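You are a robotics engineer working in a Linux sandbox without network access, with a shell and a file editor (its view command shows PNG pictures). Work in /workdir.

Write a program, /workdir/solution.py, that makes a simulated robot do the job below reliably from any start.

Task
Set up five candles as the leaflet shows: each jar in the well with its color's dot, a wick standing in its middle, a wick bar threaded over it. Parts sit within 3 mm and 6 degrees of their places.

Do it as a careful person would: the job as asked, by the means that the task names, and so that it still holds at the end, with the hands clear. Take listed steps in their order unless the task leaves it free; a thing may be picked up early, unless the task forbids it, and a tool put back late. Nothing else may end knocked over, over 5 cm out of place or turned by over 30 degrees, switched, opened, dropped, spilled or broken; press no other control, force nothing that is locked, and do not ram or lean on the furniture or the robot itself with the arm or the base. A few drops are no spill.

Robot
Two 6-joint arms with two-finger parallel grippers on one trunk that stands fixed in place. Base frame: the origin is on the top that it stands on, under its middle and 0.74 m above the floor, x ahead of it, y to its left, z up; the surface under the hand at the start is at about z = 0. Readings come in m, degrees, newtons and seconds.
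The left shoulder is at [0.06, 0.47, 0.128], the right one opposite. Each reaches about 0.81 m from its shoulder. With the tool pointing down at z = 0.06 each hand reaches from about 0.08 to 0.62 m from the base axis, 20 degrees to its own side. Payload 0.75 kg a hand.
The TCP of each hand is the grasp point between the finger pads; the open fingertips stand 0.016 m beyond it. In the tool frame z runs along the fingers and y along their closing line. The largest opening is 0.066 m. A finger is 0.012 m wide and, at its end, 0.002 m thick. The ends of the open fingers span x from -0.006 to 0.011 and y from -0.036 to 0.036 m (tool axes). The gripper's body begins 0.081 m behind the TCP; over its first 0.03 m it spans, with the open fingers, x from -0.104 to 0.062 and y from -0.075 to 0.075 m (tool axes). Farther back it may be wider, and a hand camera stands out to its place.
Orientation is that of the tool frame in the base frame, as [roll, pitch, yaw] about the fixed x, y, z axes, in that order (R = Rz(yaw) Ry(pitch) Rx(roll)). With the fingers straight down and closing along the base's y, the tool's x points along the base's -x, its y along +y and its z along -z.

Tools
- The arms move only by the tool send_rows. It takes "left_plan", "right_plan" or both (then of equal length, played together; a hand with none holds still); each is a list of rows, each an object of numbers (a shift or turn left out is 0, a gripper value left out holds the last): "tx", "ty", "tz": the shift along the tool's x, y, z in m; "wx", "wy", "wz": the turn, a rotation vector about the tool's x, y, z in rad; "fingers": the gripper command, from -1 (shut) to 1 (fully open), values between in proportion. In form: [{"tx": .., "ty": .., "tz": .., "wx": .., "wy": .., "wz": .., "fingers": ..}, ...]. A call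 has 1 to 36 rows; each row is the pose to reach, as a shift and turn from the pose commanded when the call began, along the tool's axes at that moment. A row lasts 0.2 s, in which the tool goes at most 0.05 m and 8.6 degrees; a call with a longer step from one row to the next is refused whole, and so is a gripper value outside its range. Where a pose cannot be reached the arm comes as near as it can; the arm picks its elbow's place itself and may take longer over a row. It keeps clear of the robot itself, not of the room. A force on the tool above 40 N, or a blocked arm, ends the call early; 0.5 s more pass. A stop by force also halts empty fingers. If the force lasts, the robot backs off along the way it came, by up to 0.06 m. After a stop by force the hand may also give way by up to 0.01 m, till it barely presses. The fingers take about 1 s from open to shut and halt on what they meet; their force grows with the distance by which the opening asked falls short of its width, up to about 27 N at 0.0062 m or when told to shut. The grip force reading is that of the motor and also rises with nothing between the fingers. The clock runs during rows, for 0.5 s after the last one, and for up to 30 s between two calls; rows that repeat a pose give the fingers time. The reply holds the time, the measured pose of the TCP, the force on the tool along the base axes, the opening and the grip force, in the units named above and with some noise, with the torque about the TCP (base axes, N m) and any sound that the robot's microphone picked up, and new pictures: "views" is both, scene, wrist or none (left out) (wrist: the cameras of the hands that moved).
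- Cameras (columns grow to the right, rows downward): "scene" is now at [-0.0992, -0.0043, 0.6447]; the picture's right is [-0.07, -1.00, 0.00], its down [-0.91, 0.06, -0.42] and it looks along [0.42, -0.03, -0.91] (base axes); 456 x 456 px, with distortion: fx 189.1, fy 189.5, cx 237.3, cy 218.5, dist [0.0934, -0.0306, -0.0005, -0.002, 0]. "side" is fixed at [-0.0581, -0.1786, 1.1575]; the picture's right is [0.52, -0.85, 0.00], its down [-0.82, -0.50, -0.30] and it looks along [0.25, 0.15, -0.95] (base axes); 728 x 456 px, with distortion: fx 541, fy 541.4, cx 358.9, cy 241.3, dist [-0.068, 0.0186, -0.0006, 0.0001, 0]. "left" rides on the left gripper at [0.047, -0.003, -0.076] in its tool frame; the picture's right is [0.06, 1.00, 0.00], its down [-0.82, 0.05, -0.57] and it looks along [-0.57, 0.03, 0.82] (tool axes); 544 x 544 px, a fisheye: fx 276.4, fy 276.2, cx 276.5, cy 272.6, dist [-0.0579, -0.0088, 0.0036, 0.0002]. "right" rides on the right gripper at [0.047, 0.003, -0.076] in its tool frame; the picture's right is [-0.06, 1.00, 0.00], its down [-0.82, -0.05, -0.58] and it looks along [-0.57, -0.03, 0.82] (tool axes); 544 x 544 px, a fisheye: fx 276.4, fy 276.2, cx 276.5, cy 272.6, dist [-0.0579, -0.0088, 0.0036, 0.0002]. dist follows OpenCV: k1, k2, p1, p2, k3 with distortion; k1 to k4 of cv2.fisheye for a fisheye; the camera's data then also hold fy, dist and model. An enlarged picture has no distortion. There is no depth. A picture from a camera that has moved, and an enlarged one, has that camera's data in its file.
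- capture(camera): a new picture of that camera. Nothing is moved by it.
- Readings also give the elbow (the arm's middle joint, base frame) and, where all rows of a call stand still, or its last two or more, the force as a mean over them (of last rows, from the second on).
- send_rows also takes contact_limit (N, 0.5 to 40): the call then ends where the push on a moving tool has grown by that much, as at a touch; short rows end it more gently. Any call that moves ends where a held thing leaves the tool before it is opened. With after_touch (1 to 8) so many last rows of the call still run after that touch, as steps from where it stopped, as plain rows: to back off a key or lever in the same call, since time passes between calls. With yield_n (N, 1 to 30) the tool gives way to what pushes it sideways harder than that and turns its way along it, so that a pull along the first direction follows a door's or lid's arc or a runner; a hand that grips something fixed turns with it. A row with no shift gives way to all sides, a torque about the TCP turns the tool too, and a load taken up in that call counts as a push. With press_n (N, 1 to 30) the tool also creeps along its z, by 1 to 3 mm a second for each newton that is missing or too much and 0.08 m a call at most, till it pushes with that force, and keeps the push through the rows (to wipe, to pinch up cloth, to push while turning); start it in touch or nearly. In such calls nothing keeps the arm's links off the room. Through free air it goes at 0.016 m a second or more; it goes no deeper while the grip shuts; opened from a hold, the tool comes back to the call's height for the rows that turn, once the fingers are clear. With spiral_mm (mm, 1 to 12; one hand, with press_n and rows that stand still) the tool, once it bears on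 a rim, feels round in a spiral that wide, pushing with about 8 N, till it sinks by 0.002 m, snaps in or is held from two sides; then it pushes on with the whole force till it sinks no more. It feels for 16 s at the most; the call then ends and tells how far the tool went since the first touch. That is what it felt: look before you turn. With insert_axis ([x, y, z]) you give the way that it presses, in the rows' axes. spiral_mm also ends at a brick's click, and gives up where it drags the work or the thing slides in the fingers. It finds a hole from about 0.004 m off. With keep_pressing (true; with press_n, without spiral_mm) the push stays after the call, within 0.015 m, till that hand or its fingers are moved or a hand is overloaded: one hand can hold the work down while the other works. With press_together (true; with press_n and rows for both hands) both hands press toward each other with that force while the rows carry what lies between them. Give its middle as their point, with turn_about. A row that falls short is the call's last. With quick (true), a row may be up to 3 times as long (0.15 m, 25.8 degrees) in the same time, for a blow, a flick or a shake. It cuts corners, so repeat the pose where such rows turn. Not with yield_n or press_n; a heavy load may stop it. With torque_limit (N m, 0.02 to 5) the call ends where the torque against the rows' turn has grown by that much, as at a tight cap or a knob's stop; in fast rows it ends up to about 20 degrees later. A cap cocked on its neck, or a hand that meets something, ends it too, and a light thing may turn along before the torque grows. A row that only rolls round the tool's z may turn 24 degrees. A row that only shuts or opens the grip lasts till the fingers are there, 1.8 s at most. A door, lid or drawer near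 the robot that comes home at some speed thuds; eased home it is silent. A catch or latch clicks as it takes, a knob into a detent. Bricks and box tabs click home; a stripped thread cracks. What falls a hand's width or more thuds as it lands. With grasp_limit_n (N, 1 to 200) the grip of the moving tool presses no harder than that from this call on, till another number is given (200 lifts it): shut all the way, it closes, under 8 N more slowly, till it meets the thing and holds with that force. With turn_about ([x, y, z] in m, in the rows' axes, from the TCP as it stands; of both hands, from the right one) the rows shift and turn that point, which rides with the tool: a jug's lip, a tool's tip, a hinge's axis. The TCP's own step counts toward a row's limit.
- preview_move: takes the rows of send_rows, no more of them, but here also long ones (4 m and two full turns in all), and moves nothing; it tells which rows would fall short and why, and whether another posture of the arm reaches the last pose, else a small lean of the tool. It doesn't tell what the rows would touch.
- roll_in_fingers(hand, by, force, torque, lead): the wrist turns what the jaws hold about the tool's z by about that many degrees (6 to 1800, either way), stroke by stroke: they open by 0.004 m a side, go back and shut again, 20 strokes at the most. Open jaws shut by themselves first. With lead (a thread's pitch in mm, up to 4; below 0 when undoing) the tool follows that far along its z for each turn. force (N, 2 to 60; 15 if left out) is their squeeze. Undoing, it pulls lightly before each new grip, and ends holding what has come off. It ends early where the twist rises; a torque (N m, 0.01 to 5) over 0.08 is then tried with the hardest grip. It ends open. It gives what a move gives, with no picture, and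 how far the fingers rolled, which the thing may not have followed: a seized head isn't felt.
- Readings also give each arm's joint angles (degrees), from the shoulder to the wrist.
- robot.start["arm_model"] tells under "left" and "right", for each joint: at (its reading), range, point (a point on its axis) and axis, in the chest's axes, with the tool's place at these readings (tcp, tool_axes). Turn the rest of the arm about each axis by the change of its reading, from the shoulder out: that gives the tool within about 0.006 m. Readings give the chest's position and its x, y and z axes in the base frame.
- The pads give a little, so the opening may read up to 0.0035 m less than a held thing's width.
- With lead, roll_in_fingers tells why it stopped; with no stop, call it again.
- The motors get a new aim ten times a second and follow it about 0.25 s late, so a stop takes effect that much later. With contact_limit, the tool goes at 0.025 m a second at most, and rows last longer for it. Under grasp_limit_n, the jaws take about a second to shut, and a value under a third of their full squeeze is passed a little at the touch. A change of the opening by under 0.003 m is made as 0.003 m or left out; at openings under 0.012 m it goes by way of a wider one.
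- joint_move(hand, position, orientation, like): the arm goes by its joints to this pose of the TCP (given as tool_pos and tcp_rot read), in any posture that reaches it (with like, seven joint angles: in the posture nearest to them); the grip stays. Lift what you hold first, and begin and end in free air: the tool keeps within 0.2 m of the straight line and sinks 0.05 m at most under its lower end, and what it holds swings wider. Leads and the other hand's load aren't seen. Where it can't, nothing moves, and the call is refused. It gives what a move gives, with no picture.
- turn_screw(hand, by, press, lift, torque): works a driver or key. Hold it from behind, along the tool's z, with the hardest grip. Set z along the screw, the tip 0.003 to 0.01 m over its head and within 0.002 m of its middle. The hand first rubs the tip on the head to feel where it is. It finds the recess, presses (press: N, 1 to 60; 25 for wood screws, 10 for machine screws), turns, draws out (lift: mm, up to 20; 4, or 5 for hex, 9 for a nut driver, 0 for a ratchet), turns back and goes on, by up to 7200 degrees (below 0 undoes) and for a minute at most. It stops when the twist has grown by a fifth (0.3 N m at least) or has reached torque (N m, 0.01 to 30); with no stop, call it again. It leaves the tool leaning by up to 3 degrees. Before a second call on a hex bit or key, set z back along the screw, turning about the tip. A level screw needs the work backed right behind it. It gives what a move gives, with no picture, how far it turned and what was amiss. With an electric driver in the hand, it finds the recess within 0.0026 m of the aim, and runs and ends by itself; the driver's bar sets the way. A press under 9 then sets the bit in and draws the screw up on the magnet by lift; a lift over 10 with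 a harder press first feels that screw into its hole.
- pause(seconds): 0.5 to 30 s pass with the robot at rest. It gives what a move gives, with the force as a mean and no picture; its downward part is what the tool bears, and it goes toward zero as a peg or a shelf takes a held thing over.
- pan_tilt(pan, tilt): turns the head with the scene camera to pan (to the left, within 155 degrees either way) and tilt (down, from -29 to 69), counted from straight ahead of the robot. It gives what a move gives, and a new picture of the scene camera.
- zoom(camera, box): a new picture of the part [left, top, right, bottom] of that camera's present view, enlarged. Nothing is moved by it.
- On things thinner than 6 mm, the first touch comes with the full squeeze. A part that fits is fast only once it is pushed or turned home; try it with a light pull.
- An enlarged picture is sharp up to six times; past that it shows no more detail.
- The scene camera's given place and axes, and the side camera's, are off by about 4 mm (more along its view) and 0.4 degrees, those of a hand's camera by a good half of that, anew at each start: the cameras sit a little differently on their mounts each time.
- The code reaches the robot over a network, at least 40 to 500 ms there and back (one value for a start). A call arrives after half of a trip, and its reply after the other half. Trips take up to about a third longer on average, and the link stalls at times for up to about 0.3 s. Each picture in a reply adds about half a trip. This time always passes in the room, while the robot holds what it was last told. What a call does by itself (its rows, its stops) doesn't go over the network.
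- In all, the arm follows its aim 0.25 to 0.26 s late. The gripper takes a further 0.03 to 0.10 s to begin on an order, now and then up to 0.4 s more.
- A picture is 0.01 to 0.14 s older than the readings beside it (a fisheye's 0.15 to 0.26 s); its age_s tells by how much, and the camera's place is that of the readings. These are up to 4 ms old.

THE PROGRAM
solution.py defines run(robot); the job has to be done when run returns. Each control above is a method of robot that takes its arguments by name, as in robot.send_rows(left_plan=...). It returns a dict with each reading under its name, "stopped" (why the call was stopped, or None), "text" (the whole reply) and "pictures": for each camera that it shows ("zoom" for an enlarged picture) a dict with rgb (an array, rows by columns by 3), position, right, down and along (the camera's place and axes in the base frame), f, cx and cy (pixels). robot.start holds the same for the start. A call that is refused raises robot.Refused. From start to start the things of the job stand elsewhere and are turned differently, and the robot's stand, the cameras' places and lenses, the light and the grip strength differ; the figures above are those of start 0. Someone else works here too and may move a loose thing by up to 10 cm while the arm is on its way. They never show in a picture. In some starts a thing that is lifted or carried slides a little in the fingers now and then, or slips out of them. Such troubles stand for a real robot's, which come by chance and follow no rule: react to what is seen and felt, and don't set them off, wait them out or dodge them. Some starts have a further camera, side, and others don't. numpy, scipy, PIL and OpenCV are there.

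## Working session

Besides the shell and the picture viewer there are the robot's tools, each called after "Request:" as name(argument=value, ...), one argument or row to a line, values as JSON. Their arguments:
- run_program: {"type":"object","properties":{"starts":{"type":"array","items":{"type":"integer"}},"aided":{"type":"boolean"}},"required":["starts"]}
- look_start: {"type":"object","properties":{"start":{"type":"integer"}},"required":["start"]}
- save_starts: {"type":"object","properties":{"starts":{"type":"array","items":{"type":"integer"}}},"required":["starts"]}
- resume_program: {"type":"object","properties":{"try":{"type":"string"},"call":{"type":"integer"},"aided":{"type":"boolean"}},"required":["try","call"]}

Start 0 reads:
t: 0.0
left_tool_pos: [0.317, 0.1579, 0.2581]
left_tcp_rot: [179.5, -0.4, 179.8]
left_force: [-0.5, -0.2, 0.3]
left_ft_torque: [0.0, 0.01, -0.02]
left_opening: 0.066
left_grip_force: 0.1
left_joint angles: [50.5, 9.8, 0.0, 71.7, 0.1, 99.2, 50.3]
left_elbow: [0.1301, 0.3848, 0.4131]
right_tool_pos: [0.396, -0.4695, 0.2521]
right_tcp_rot: [-179.9, -0.6, 179.9]
right_force: [0.6, 0.3, -0.3]
right_ft_torque: [-0.02, -0.01, 0.03]
right_opening: 0.066
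right_grip_force: 0.1
right_joint angles: [0.1, -3.9, 0.0, 90.0, -0.1, 94.5, 0.2]
right_elbow: [0.099, -0.4699, 0.4309]
chest position: [0.0001, 0.0001, 0.1281]
chest axes: [[1.0, 0.0, 0.0], [0.0, 1.0, 0.0], [0.0, 0.0, 1.0]]
head pan, tilt: [-4.0, 65.2]
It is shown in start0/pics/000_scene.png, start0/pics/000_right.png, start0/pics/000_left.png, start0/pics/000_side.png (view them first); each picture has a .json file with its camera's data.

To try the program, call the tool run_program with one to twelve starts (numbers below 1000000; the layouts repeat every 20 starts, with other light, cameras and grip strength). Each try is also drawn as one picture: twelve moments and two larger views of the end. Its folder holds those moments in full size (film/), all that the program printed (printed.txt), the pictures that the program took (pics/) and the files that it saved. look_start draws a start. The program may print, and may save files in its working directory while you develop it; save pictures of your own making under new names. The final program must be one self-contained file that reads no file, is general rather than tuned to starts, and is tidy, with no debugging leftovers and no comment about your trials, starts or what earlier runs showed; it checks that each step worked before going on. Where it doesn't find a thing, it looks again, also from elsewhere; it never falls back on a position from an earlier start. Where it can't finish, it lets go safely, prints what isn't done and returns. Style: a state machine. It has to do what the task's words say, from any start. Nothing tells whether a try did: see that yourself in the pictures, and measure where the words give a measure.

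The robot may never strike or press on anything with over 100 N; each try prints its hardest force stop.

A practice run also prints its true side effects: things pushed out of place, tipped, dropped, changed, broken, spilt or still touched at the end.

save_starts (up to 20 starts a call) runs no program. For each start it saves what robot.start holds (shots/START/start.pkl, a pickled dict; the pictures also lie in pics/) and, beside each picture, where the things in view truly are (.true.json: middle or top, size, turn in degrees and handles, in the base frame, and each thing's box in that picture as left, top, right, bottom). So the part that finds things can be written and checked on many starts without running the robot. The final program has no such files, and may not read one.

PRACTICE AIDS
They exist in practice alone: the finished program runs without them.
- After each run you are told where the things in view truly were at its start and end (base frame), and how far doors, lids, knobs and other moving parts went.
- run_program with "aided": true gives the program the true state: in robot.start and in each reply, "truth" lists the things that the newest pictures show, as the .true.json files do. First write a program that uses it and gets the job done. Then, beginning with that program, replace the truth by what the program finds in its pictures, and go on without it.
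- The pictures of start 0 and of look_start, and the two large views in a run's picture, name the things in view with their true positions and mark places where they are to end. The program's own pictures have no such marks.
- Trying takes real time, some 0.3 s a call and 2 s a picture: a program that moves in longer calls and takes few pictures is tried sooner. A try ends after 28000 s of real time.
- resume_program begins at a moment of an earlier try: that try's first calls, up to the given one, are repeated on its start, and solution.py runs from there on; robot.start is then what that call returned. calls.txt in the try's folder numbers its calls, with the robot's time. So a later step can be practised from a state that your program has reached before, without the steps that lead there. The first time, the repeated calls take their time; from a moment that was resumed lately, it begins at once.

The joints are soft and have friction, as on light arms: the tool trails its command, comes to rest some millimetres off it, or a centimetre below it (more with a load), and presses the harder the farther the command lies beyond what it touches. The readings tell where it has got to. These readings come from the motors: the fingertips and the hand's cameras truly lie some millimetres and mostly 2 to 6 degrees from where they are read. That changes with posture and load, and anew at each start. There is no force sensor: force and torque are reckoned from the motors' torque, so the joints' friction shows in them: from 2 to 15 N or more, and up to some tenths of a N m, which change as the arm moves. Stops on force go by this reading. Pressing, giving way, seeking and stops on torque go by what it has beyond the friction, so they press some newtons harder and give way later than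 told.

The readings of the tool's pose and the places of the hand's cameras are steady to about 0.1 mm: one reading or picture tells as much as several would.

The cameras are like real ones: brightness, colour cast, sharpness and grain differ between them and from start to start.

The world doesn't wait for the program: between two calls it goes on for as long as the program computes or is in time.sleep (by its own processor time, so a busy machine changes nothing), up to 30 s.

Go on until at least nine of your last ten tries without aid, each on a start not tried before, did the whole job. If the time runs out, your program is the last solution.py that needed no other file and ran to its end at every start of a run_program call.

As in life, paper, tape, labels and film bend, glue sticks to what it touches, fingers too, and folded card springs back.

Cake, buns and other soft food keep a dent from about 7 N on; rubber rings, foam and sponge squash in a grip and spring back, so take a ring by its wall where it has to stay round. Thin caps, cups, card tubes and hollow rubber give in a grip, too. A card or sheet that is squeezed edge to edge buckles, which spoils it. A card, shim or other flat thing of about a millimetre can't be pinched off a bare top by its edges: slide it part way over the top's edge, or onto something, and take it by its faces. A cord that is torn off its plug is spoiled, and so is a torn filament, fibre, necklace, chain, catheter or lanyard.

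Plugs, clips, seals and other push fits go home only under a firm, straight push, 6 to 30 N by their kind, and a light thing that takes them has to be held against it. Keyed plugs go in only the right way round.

```bash
cd /workdir; ls -laR . | head -50; cat start0/pics/*.json; nproc; free -g; python3 -c "import cv2, scipy, numpy; print(cv2.__version__, scipy.__version__, numpy.__version__)"
```

```text
.:
total 16
drwxr-xr-x  4 agent agent 4096 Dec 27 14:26 .
drwxr-xr-x 22 root  root  4096 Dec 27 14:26 ..
drwxr-xr-x  2 agent agent 4096 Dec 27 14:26 pics
drwxr-xr-x  3 agent agent 4096 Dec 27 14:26 start0

./pics:
total 8
drwxr-xr-x 2 agent agent 4096 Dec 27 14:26 .
drwxr-xr-x 4 agent agent 4096 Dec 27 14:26 ..

./start0:
total 12
drwxr-xr-x 3 agent agent 4096 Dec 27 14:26 .
drwxr-xr-x 4 agent agent 4096 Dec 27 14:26 ..
drwxr-xr-x 2 agent agent 4096 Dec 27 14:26 pics

./start0/pics:
total 1600
drwxr-xr-x 2 agent agent   4096 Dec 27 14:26 .
drwxr-xr-x 3 agent agent   4096 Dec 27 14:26 ..
-rw-r--r-- 1 agent agent    275 Jan  1  1970 000_left.json
-rw-r--r-- 1 agent agent 351586 Jan  1  1970 000_left.png
-rw-r--r-- 1 agent agent    277 Jan  1  1970 000_right.json
-rw-r--r-- 1 agent agent 437094 Jan  1  1970 000_right.png
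-rw-r--r-- 1 agent agent    279 Jan  1  1970 000_scene.json
-rw-r--r-- 1 agent agent 301771 Jan  1  1970 000_scene.png
-rw-r--r-- 1 agent agent    277 Jan  1  1970 000_side.json
-rw-r--r-- 1 agent agent 519489 Jan  1  1970 000_side.png
{"position": [0.2716, 0.1544, 0.3328], "right": [-0.0578, 0.9983, 0.0078], "down": [0.8221, 0.0432, 0.5677], "along": [0.5665, 0.0393, -0.8232], "f": 276.4, "cx": 276.5, "cy": 272.6, "fy": 276.2, "dist": [-0.0579, -0.0088, 0.0036, 0.0002], "model": "fisheye", "age_s": 0.223}{"position": [0.3496, -0.4669, 0.3275], "right": [0.0605, 0.9981, -0.004], "down": [0.8233, -0.0476, 0.5655], "along": [0.5643, -0.0375, -0.8247], "f": 276.4, "cx": 276.5, "cy": 272.6, "fy": 276.2, "dist": [-0.0579, -0.0088, 0.0036, 0.0002], "model": "fisheye", "age_s": 0.185}{"position": [-0.0992, -0.0043, 0.6447], "right": [-0.0705, -0.9975, 0.0], "down": [-0.9055, 0.064, -0.4194], "along": [0.4184, -0.0296, -0.9078], "f": 189.1, "cx": 237.3, "cy": 218.5, "fy": 189.5, "dist": [0.0934, -0.0306, -0.0005, -0.002, 0], "model": "radial", "age_s": 0.035}{"position": [-0.0581, -0.1786, 1.1575], "right": [0.5189, -0.8549, 0.0], "down": [-0.8162, -0.4954, -0.2973], "along": [0.2541, 0.1543, -0.9548], "f": 541.0, "cx": 358.9, "cy": 241.3, "fy": 541.4, "dist": [-0.068, 0.0186, -0.0006, 0.0001, 0], "model": "radial", "age_s": 0.11}2
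               total        used        free      shared  buff/cache   available
Mem:               3           0           3           0           0           3
Swap:              0           0           0
4.12.0 1.16.1 2.3.5
```

View /workdir/start0/pics/000_scene.png

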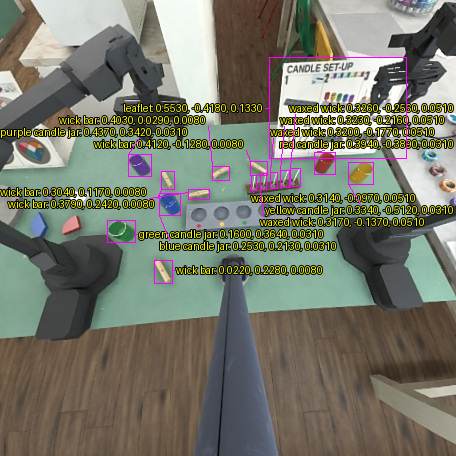

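View /workdir/start0/pics/000_right.png

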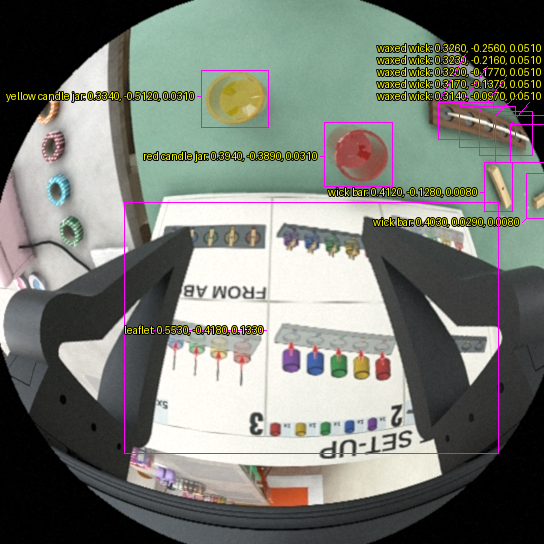

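View /workdir/start0/pics/000_left.png

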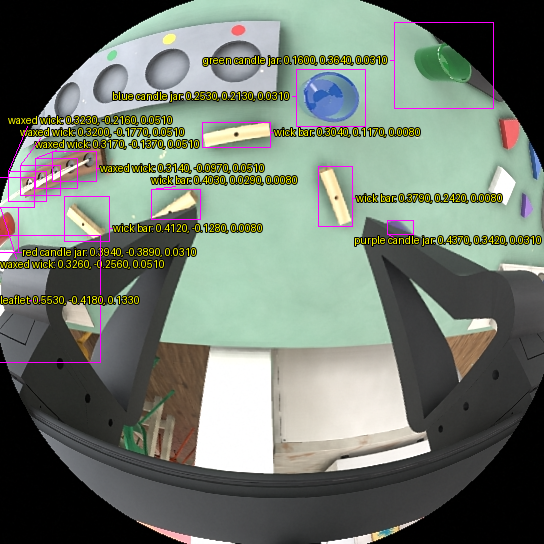

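View /workdir/start0/pics/000_side.png

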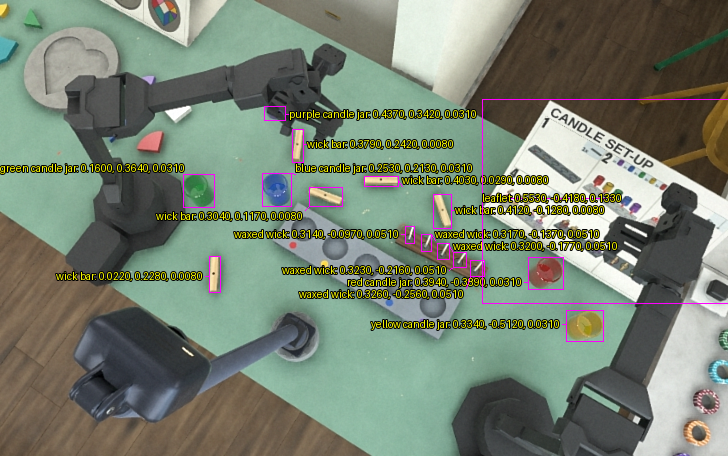

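Request:
save_starts(
  starts=[0,1,2,3,4,5,6,7,8,9,10,11,12,13,14,15,16,17,18,19],
)

```text
shots/0: start.pkl, pics/000_scene.true.json, pics/000_right.true.json, pics/000_left.true.json, pics/000_side.true.json
shots/1: start.pkl, pics/000_scene.true.json, pics/000_right.true.json, pics/000_left.true.json, pics/000_side.true.json
shots/2: start.pkl, pics/000_scene.true.json, pics/000_right.true.json, pics/000_left.true.json, pics/000_side.true.json
shots/3: start.pkl, pics/000_scene.true.json, pics/000_right.true.json, pics/000_left.true.json, pics/000_side.true.json
shots/4: start.pkl, pics/000_scene.true.json, pics/000_right.true.json, pics/000_left.true.json, pics/000_side.true.json
shots/5: start.pkl, pics/000_scene.true.json, pics/000_right.true.json, pics/000_left.true.json, pics/000_side.true.json
shots/6: start.pkl, pics/000_scene.true.json, pics/000_right.true.json, pics/000_left.true.json, pics/000_side.true.json
shots/7: start.pkl, pics/000_scene.true.json, pics/000_right.true.json, pics/000_left.true.json, pics/000_side.true.json
shots/8: start.pkl, pics/000_scene.true.json, pics/000_right.true.json, pics/000_left.true.json, pics/000_side.true.json
shots/9: start.pkl, pics/000_scene.true.json, pics/000_right.true.json, pics/000_left.true.json, pics/000_side.true.json
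shots/10: start.pkl, pics/000_scene.true.json, pics/000_right.true.json, pics/000_left.true.json, pics/000_side.true.json
shots/11: start.pkl, pics/000_scene.true.json, pics/000_right.true.json, pics/000_left.true.json, pics/000_side.true.json
shots/12: start.pkl, pics/000_scene.true.json, pics/000_right.true.json, pics/000_left.true.json, pics/000_side.true.json
shots/13: start.pkl, pics/000_scene.true.json, pics/000_right.true.json, pics/000_left.true.json, pics/000_side.true.json
shots/14: start.pkl, pics/000_scene.true.json, pics/000_right.true.json, pics/000_left.true.json, pics/000_side.true.json
shots/15: start.pkl, pics/000_scene.true.json, pics/000_right.true.json, pics/000_left.true.json, pics/000_side.true.json
shots/16: start.pkl, pics/000_scene.true.json, pics/000_right.true.json, pics/000_left.true.json, pics/000_side.true.json
shots/17: start.pkl, pics/000_scene.true.json, pics/000_right.true.json, pics/000_left.true.json, pics/000_side.true.json
shots/18: start.pkl, pics/000_scene.true.json, pics/000_right.true.json, pics/000_left.true.json, pics/000_side.true.json
shots/19: start.pkl, pics/000_scene.true.json, pics/000_right.true.json, pics/000_left.true.json, pics/000_side.true.json
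```

```bash
cd /workdir; ls shots/0 shots/0/pics; cat shots/0/pics/000_scene.true.json; echo; python3 -c "
import pickle
s=pickle.load(open('shots/0/start.pkl','rb'))
for k,v in s.items():
    if k=='pictures':
        for c,p in v.items(): print(c,{a:(b.shape if hasattr(b,'shape') else b) for a,b in p.items()})
    else: print(k,':',v)
"
```

```text
shots/0:
pics
start.pkl

shots/0/pics:
000_left.json
000_left.png
000_left.true.json
000_right.json
000_right.png
000_right.true.json
000_scene.json
000_scene.png
000_scene.true.json
000_side.json
000_side.png
000_side.true.json
{"time_s": 0.0, "things": [{"name": "red candle jar", "centre": [0.394, -0.389, 0.031], "size": [0.056, 0.056, 0.062], "yaw": 82.0, "tilt": 0, "foot_top_z": [0.0, 0.062], "box": [314, 152, 335, 174]}, {"name": "waxed wick", "centre": [0.314, -0.097, 0.051], "size": [0.02, 0.02, 0.09], "yaw": -86.0, "tilt": 0, "foot_top_z": [0.006, 0.096], "box": [251, 175, 256, 190]}, {"name": "wick bar", "centre": [0.412, -0.128, 0.008], "size": [0.076, 0.016, 0.016], "yaw": -133.0, "tilt": 0, "foot_top_z": [0.0, 0.016], "box": [250, 161, 267, 175]}, {"name": "yellow candle jar", "centre": [0.334, -0.512, 0.031], "size": [0.056, 0.056, 0.062], "yaw": 169.0, "tilt": 0, "foot_top_z": [0.0, 0.062], "box": [348, 162, 373, 184]}, {"name": "waxed wick", "centre": [0.317, -0.137, 0.051], "size": [0.02, 0.02, 0.09], "yaw": -86.0, "tilt": 0, "foot_top_z": [0.006, 0.096], "box": [260, 173, 266, 189]}, {"name": "wick bar", "centre": [0.022, 0.228, 0.008], "size": [0.076, 0.016, 0.016], "yaw": 32.0, "tilt": 0, "foot_top_z": [0.0, 0.016], "box": [154, 260, 172, 283]}, {"name": "green candle jar", "centre": [0.16, 0.364, 0.031], "size": [0.056, 0.056, 0.062], "yaw": -16.0, "tilt": 0, "foot_top_z": [0.0, 0.062], "box": [107, 220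, 135, 242]}, {"name": "waxed wick", "centre": [0.32, -0.177, 0.051], "size": [0.02, 0.02, 0.09], "yaw": -86.0, "tilt": 0, "foot_top_z": [0.006, 0.096], "box": [270, 172, 277, 188]}, {"name": "wick bar", "centre": [0.304, 0.117, 0.008], "size": [0.076, 0.016, 0.016], "yaw": 100.0, "tilt": 0, "foot_top_z": [0.0, 0.016], "box": [188, 189, 209, 199]}, {"name": "blue candle jar", "centre": [0.253, 0.213, 0.031], "size": [0.056, 0.056, 0.062], "yaw": -61.0, "tilt": 0, "foot_top_z": [0.0, 0.062], "box": [159, 193, 180, 215]}, {"name": "waxed wick", "centre": [0.323, -0.216, 0.051], "size": [0.02, 0.02, 0.09], "yaw": -86.0, "tilt": 0, "foot_top_z": [0.006, 0.096], "box": [280, 170, 289, 187]}, {"name": "wick bar", "centre": [0.379, 0.242, 0.008], "size": [0.076, 0.016, 0.016], "yaw": 27.0, "tilt": 0, "foot_top_z": [0.0, 0.016], "box": [161, 171, 174, 189]}, {"name": "purple candle jar", "centre": [0.437, 0.342, 0.031], "size": [0.056, 0.056, 0.062], "yaw": 29.0, "tilt": 0, "foot_top_z": [0.0, 0.062], "box": [128, 154, 151, 176]}, {"name": "waxed wick", "centre": [0.326, -0.256, 0.051], "size": [0.02, 0.02, 0.09], "yaw": -86.0, "tilt": 0, "foot_top_z": [0.006, 0.096], "box": [290, 168, 300, 186]}, {"name": "wick bar", "centre": [0.403, 0.029, 0.008], "size": [0.076, 0.016, 0.016], "yaw": -59.0, "tilt": 0, "foot_top_z": [0.0, 0.016], "box": [212, 166, 229, 180]}, {"name": "leaflet", "centre": [0.553, -0.418, 0.133], "size": [0.42, 0.193, 0.265], "yaw": -92.0, "tilt": 0, "foot_top_z": [0.0, 0.265], "box": [269, 57, 406, 158]}]}
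stopped : None
text : t: 0.0
left_tool_pos: [0.317, 0.1579, 0.2581]
left_tcp_rot: [179.5, -0.4, 179.8]
left_force: [-0.5, -0.2, 0.3]
left_ft_torque: [0.0, 0.01, -0.02]
left_opening: 0.066
left_grip_force: 0.1
left_joint angles: [50.5, 9.8, 0.0, 71.7, 0.1, 99.2, 50.3]
left_elbow: [0.1301, 0.3848, 0.4131]
right_tool_pos: [0.396, -0.4695, 0.2521]
right_tcp_rot: [-179.9, -0.6, 179.9]
right_force: [0.6, 0.3, -0.3]
right_ft_torque: [-0.02, -0.01, 0.03]
right_opening: 0.066
right_grip_force: 0.1
right_joint angles: [0.1, -3.9, 0.0, 90.0, -0.1, 94.5, 0.2]
right_elbow: [0.099, -0.4699, 0.4309]
chest position: [0.0001, 0.0001, 0.1281]
chest axes: [[1.0, 0.0, 0.0], [0.0, 1.0, 0.0], [0.0, 0.0, 1.0]]
head pan, tilt: [-4.0, 65.2]
t : 0.0
left_tool_pos : [0.317, 0.1579, 0.2581]
left_tcp_rot : [179.5, -0.4, 179.8]
left_force : [-0.5, -0.2, 0.3]
left_ft_torque : [0.0, 0.01, -0.02]
left_opening : 0.066
left_grip_force : 0.1
left_joint angles : [50.5, 9.8, 0.0, 71.7, 0.1, 99.2, 50.3]
left_elbow : [0.1301, 0.3848, 0.4131]
right_tool_pos : [0.396, -0.4695, 0.2521]
right_tcp_rot : [-179.9, -0.6, 179.9]
right_force : [0.6, 0.3, -0.3]
right_ft_torque : [-0.02, -0.01, 0.03]
right_opening : 0.066
right_grip_force : 0.1
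right_joint angles : [0.1, -3.9, 0.0, 90.0, -0.1, 94.5, 0.2]
right_elbow : [0.099, -0.4699, 0.4309]
chest position : [0.0001, 0.0001, 0.1281]
chest axes : [[1.0, 0.0, 0.0], [0.0, 1.0, 0.0], [0.0, 0.0, 1.0]]
head pan, tilt : [-4.0, 65.2]
scene {'position': (3,), 'right': (3,), 'down': (3,), 'along': (3,), 'f': 189.1, 'cx': 237.3, 'cy': 218.5, 'fy': 189.5, 'dist': (5,), 'model': 'radial', 'age_s': 0.035, 'rgb': (456, 456, 3)}
right {'position': (3,), 'right': (3,), 'down': (3,), 'along': (3,), 'f': 276.4, 'cx': 276.5, 'cy': 272.6, 'fy': 276.2, 'dist': (4,), 'model': 'fisheye', 'age_s': 0.185, 'rgb': (544, 544, 3)}
left {'position': (3,), 'right': (3,), 'down': (3,), 'along': (3,), 'f': 276.4, 'cx': 276.5, 'cy': 272.6, 'fy': 276.2, 'dist': (4,), 'model': 'fisheye', 'age_s': 0.223, 'rgb': (544, 544, 3)}
side {'position': (3,), 'right': (3,), 'down': (3,), 'along': (3,), 'f': 541.0, 'cx': 358.9, 'cy': 241.3, 'fy': 541.4, 'dist': (5,), 'model': 'radial', 'age_s': 0.11, 'rgb': (456, 728, 3)}
arm_model : {'left': {'at': [50.52, 9.84, 0.0, 71.65, 0.06, 99.21, 50.32], 'range': [[-175.0, 175.0], [-104.0, 70.0], [0.0, 0.0], [2.0, 178.0], [-175.0, 175.0], [-105.0, 126.0], [-175.0, 175.0]], 'point': [[0.06, 0.47, -0.048], [0.06, 0.47, 0.0], [0.06, 0.47, 0.0], [0.1299, 0.3851, 0.2854], [0.2556, 0.2325, 0.315], [0.3185, 0.1561, 0.3298], [0.3176, 0.157, 0.2251]], 'axis': [[0.0, 0.0, -1.0], [0.7719, 0.6358, 0.0], [0.0, 0.0, 0.0], [0.7719, 0.6358, 0.0], [-0.6288, 0.7634, -0.148], [0.772, 0.6356, -0.0011], [0.0086, -0.0087, 0.9999]], 'slides': [False, False, False, False, False, False, False], 'tcp': [0.3169, 0.1579, 0.1301], 'tool_axes': [[-1.0, 0.0029, 0.0078], [0.003, 1.0, 0.0086], [-0.0078, 0.0087, -0.9999]]}, 'right': {'at': [0.12, -3.92, 0.0, 90.03, -0.1, 94.53, 0.16], 'range': [[-175.0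, 175.0], [-104.0, 70.0], [0.0, 0.0], [2.0, 178.0], [-175.0, 175.0], [-105.0, 126.0], [-175.0, 175.0]], 'point': [[0.06, -0.47, -0.048], [0.06, -0.47, 0.0], [0.06, -0.47, 0.0], [0.0989, -0.4699, 0.3034], [0.2984, -0.4695, 0.317], [0.3982, -0.4693, 0.3237], [0.397, -0.4695, 0.219]], 'axis': [[0.0, 0.0, 1.0], [-0.0022, 1.0, 0.0], [0.0, 0.0, 0.0], [-0.0022, 1.0, 0.0], [0.9977, 0.0022, 0.0678], [-0.0021, 1.0, -0.0018], [-0.0112, -0.0018, -0.9999]], 'slides': [False, False, False, False, False, False, False], 'tcp': [0.396, -0.4696, 0.124], 'tool_axes': [[-0.9999, 0.0016, 0.0104], [0.0015, 1.0, -0.0018], [-0.0104, -0.0018, -0.9999]]}}
```

```bash
cd /workdir; mkdir -p tmp; python3 -c "
import pickle,cv2,numpy as np
ims=[]
for i in range(20):
    s=pickle.load(open(f'shots/{i}/start.pkl','rb'))
    print(i, list(s['pictures']), s['left_tool_pos'], s['left_tcp_rot'], s['right_tool_pos'], s['right_tcp_rot'], s['head pan, tilt'], s['chest position'], s['pictures']['scene']['position'], s['pictures']['scene']['f'])
    ims.append(s['pictures']['scene']['rgb'][:,:,::-1])
for k in range(4):
    sub=ims[k*6:(k+1)*6]
    while len(sub)<6: sub.append(np.zeros_like(ims[0]))
    sub=[cv2.resize(x[:330],None,fx=1.45,fy=1.45,interpolation=cv2.INTER_CUBIC) for x in sub]
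    cv2.imwrite(f'tmp/sc{k}.png',np.vstack([np.hstack(sub[:3]),np.hstack(sub[3:])]))
"
```

```text
0 ['scene', 'right', 'left', 'side'] [0.317, 0.1579, 0.2581] [179.5, -0.4, 179.8] [0.396, -0.4695, 0.2521] [-179.9, -0.6, 179.9] [-4.0, 65.2] [0.0001, 0.0001, 0.1281] [-0.0992 -0.0043  0.6447] 189.1
1 ['scene', 'right', 'left', 'side'] [0.3475, 0.0691, 0.2122] [179.4, -0.4, 179.9] [0.3018, -0.1854, 0.273] [-179.5, -0.4, -179.8] [-8.1, 63.0] [-0.0001, 0.0001, 0.1279] [-0.0969 -0.009   0.6471] 188.1
2 ['scene', 'right', 'left', 'side'] [0.3361, 0.111, 0.2127] [179.4, -0.4, 180.0] [0.3634, -0.208, 0.2139] [-179.5, -0.4, -179.9] [-7.4, 48.0] [-0.0001, -0.0002, 0.128] [-0.0811 -0.0103  0.6659] 197.2
3 ['scene', 'right', 'left', 'side'] [0.3187, 0.1556, 0.242] [179.5, -0.4, 180.0] [0.3248, -0.1429, 0.2693] [-179.5, -0.4, -179.9] [-9.9, 57.0] [0.0002, 0.0, 0.128] [-0.0903 -0.0122  0.6542] 200.3
4 ['scene', 'right', 'left', 'side'] [0.2898, -0.01, 0.2133] [179.4, -0.2, 179.9] [0.3769, -0.4293, 0.2789] [-179.8, -0.5, -179.8] [-18.4, 64.4] [-0.0001, 0.0001, 0.128] [-0.1011 -0.0196  0.6455] 218.8
5 ['scene', 'right', 'left', 'side'] [0.3957, 0.4703, 0.2051] [180.0, -0.5, 179.9] [0.3344, -0.4393, 0.3282] [-179.9, -0.4, -179.9] [-19.7, 68.4] [0.0003, -0.0001, 0.128] [-0.1065 -0.0191  0.6414] 195.5
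6 ['scene', 'right', 'left', 'side'] [0.3346, 0.1166, 0.2459] [179.4, -0.5, 179.9] [0.3034, -0.1839, 0.2701] [-179.4, -0.3, -180.0] [-8.5, 47.3] [-0.0, -0.0, 0.128] [-0.0806 -0.0119  0.6669] 189.9
7 ['scene', 'right', 'left', 'side'] [0.3378, 0.1063, 0.2129] [179.5, -0.4, 179.8] [0.313, -0.1663, 0.277] [-179.5, -0.4, -179.9] [-1.7, 67.1] [-0.0001, -0.0, 0.1281] [-0.1014 -0.0017  0.6427] 190.7
8 ['scene', 'right', 'left', 'side'] [0.29, 0.0058, 0.2118] [179.3, -0.3, 179.9] [0.3156, -0.3503, 0.2657] [-179.8, -0.3, 179.8] [-13.3, 62.1] [0.0001, -0.0001, 0.128] [-0.097 -0.015  0.648] 234.2
9 ['scene', 'right', 'left', 'side'] [0.3329, 0.1214, 0.213] [179.4, -0.4, 179.9] [0.3328, -0.122, 0.2536] [-179.4, -0.5, -179.9] [-6.2, 60.9] [0.0001, -0.0, 0.1278] [-0.0941 -0.0072  0.6495] 197.2
10 ['scene', 'right', 'left', 'side'] [0.3966, 0.4705, 0.2709] [-180.0, -0.4, -180.0] [0.3881, -0.4461, 0.2753] [-179.9, -0.5, 180.0] [-22.0, 55.5] [-0.0002, -0.0002, 0.1281] [-0.0929 -0.027   0.656 ] 224.0
11 ['scene', 'right', 'left', 'side'] [0.396, 0.4702, 0.2323] [-179.9, -0.7, 179.9] [0.3388, -0.4194, 0.2368] [-179.8, -0.5, -180.0] [-18.4, 55.3] [-0.0001, 0.0, 0.1279] [-0.0912 -0.0229  0.6562] 188.6
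12 ['scene', 'right', 'left', 'side'] [0.3445, 0.0836, 0.2124] [179.3, -0.4, -180.0] [0.2849, -0.2107, 0.3183] [-179.5, -0.3, 180.0] [-12.0, 61.9] [0.0001, -0.0, 0.1282] [-0.0963 -0.0135  0.6484] 187.5
13 ['scene', 'right', 'left', 'side'] [0.2858, 0.051, 0.2693] [179.3, -0.4, 180.0] [0.3967, -0.4701, 0.2646] [-179.8, -0.5, 179.9] [-4.0, 56.0] [0.0001, 0.0001, 0.128] [-0.0885 -0.0051  0.6554] 202.5
14 ['scene', 'right', 'left', 'side'] [0.3957, 0.4696, 0.2046] [179.9, -0.5, -180.0] [0.2876, -0.3042, 0.3361] [-179.7, -0.3, -179.9] [-15.1, 62.8] [0.0001, 0.0, 0.128] [-0.0983 -0.0166  0.6473] 222.2
15 ['scene', 'right', 'left', 'side'] [0.2837, 0.0619, 0.2679] [179.2, -0.4, 180.0] [0.3034, -0.1828, 0.261] [-179.5, -0.5, -179.9] [-7.8, 62.1] [-0.0, 0.0001, 0.1279] [-0.0958 -0.0089  0.648 ] 190.5
16 ['scene', 'right', 'left', 'side'] [0.2897, 0.0163, 0.212] [179.3, -0.3, 179.9] [0.3474, -0.2339, 0.2144] [-179.6, -0.3, 180.0] [-8.3, 60.3] [0.0001, -0.0001, 0.128] [-0.0938 -0.0096  0.6502] 195.7
17 ['scene', 'right', 'left', 'side'] [0.2897, 0.0189, 0.2123] [179.3, -0.4, 179.9] [0.3958, -0.4693, 0.2073] [-179.9, -0.6, 179.9] [-12.7, 61.7] [-0.0002, 0.0001, 0.1279] [-0.0962 -0.0143  0.6486] 211.3
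18 ['scene', 'right', 'left', 'side'] [0.3443, 0.0832, 0.2125] [179.4, -0.4, 179.9] [0.4037, -0.3011, 0.2443] [-179.6, -0.3, -179.9] [-5.9, 58.3] [-0.0001, 0.0002, 0.1281] [-0.0912 -0.0072  0.6525] 192.2
19 ['scene', 'right', 'left', 'side'] [0.3751, 0.1862, 0.2134] [179.5, -0.5, 179.9] [0.3438, -0.0845, 0.2118] [-179.3, -0.5, -179.9] [-6.8, 56.8] [0.0002, -0.0, 0.1281] [-0.0896 -0.0084  0.6543] 187.6
```

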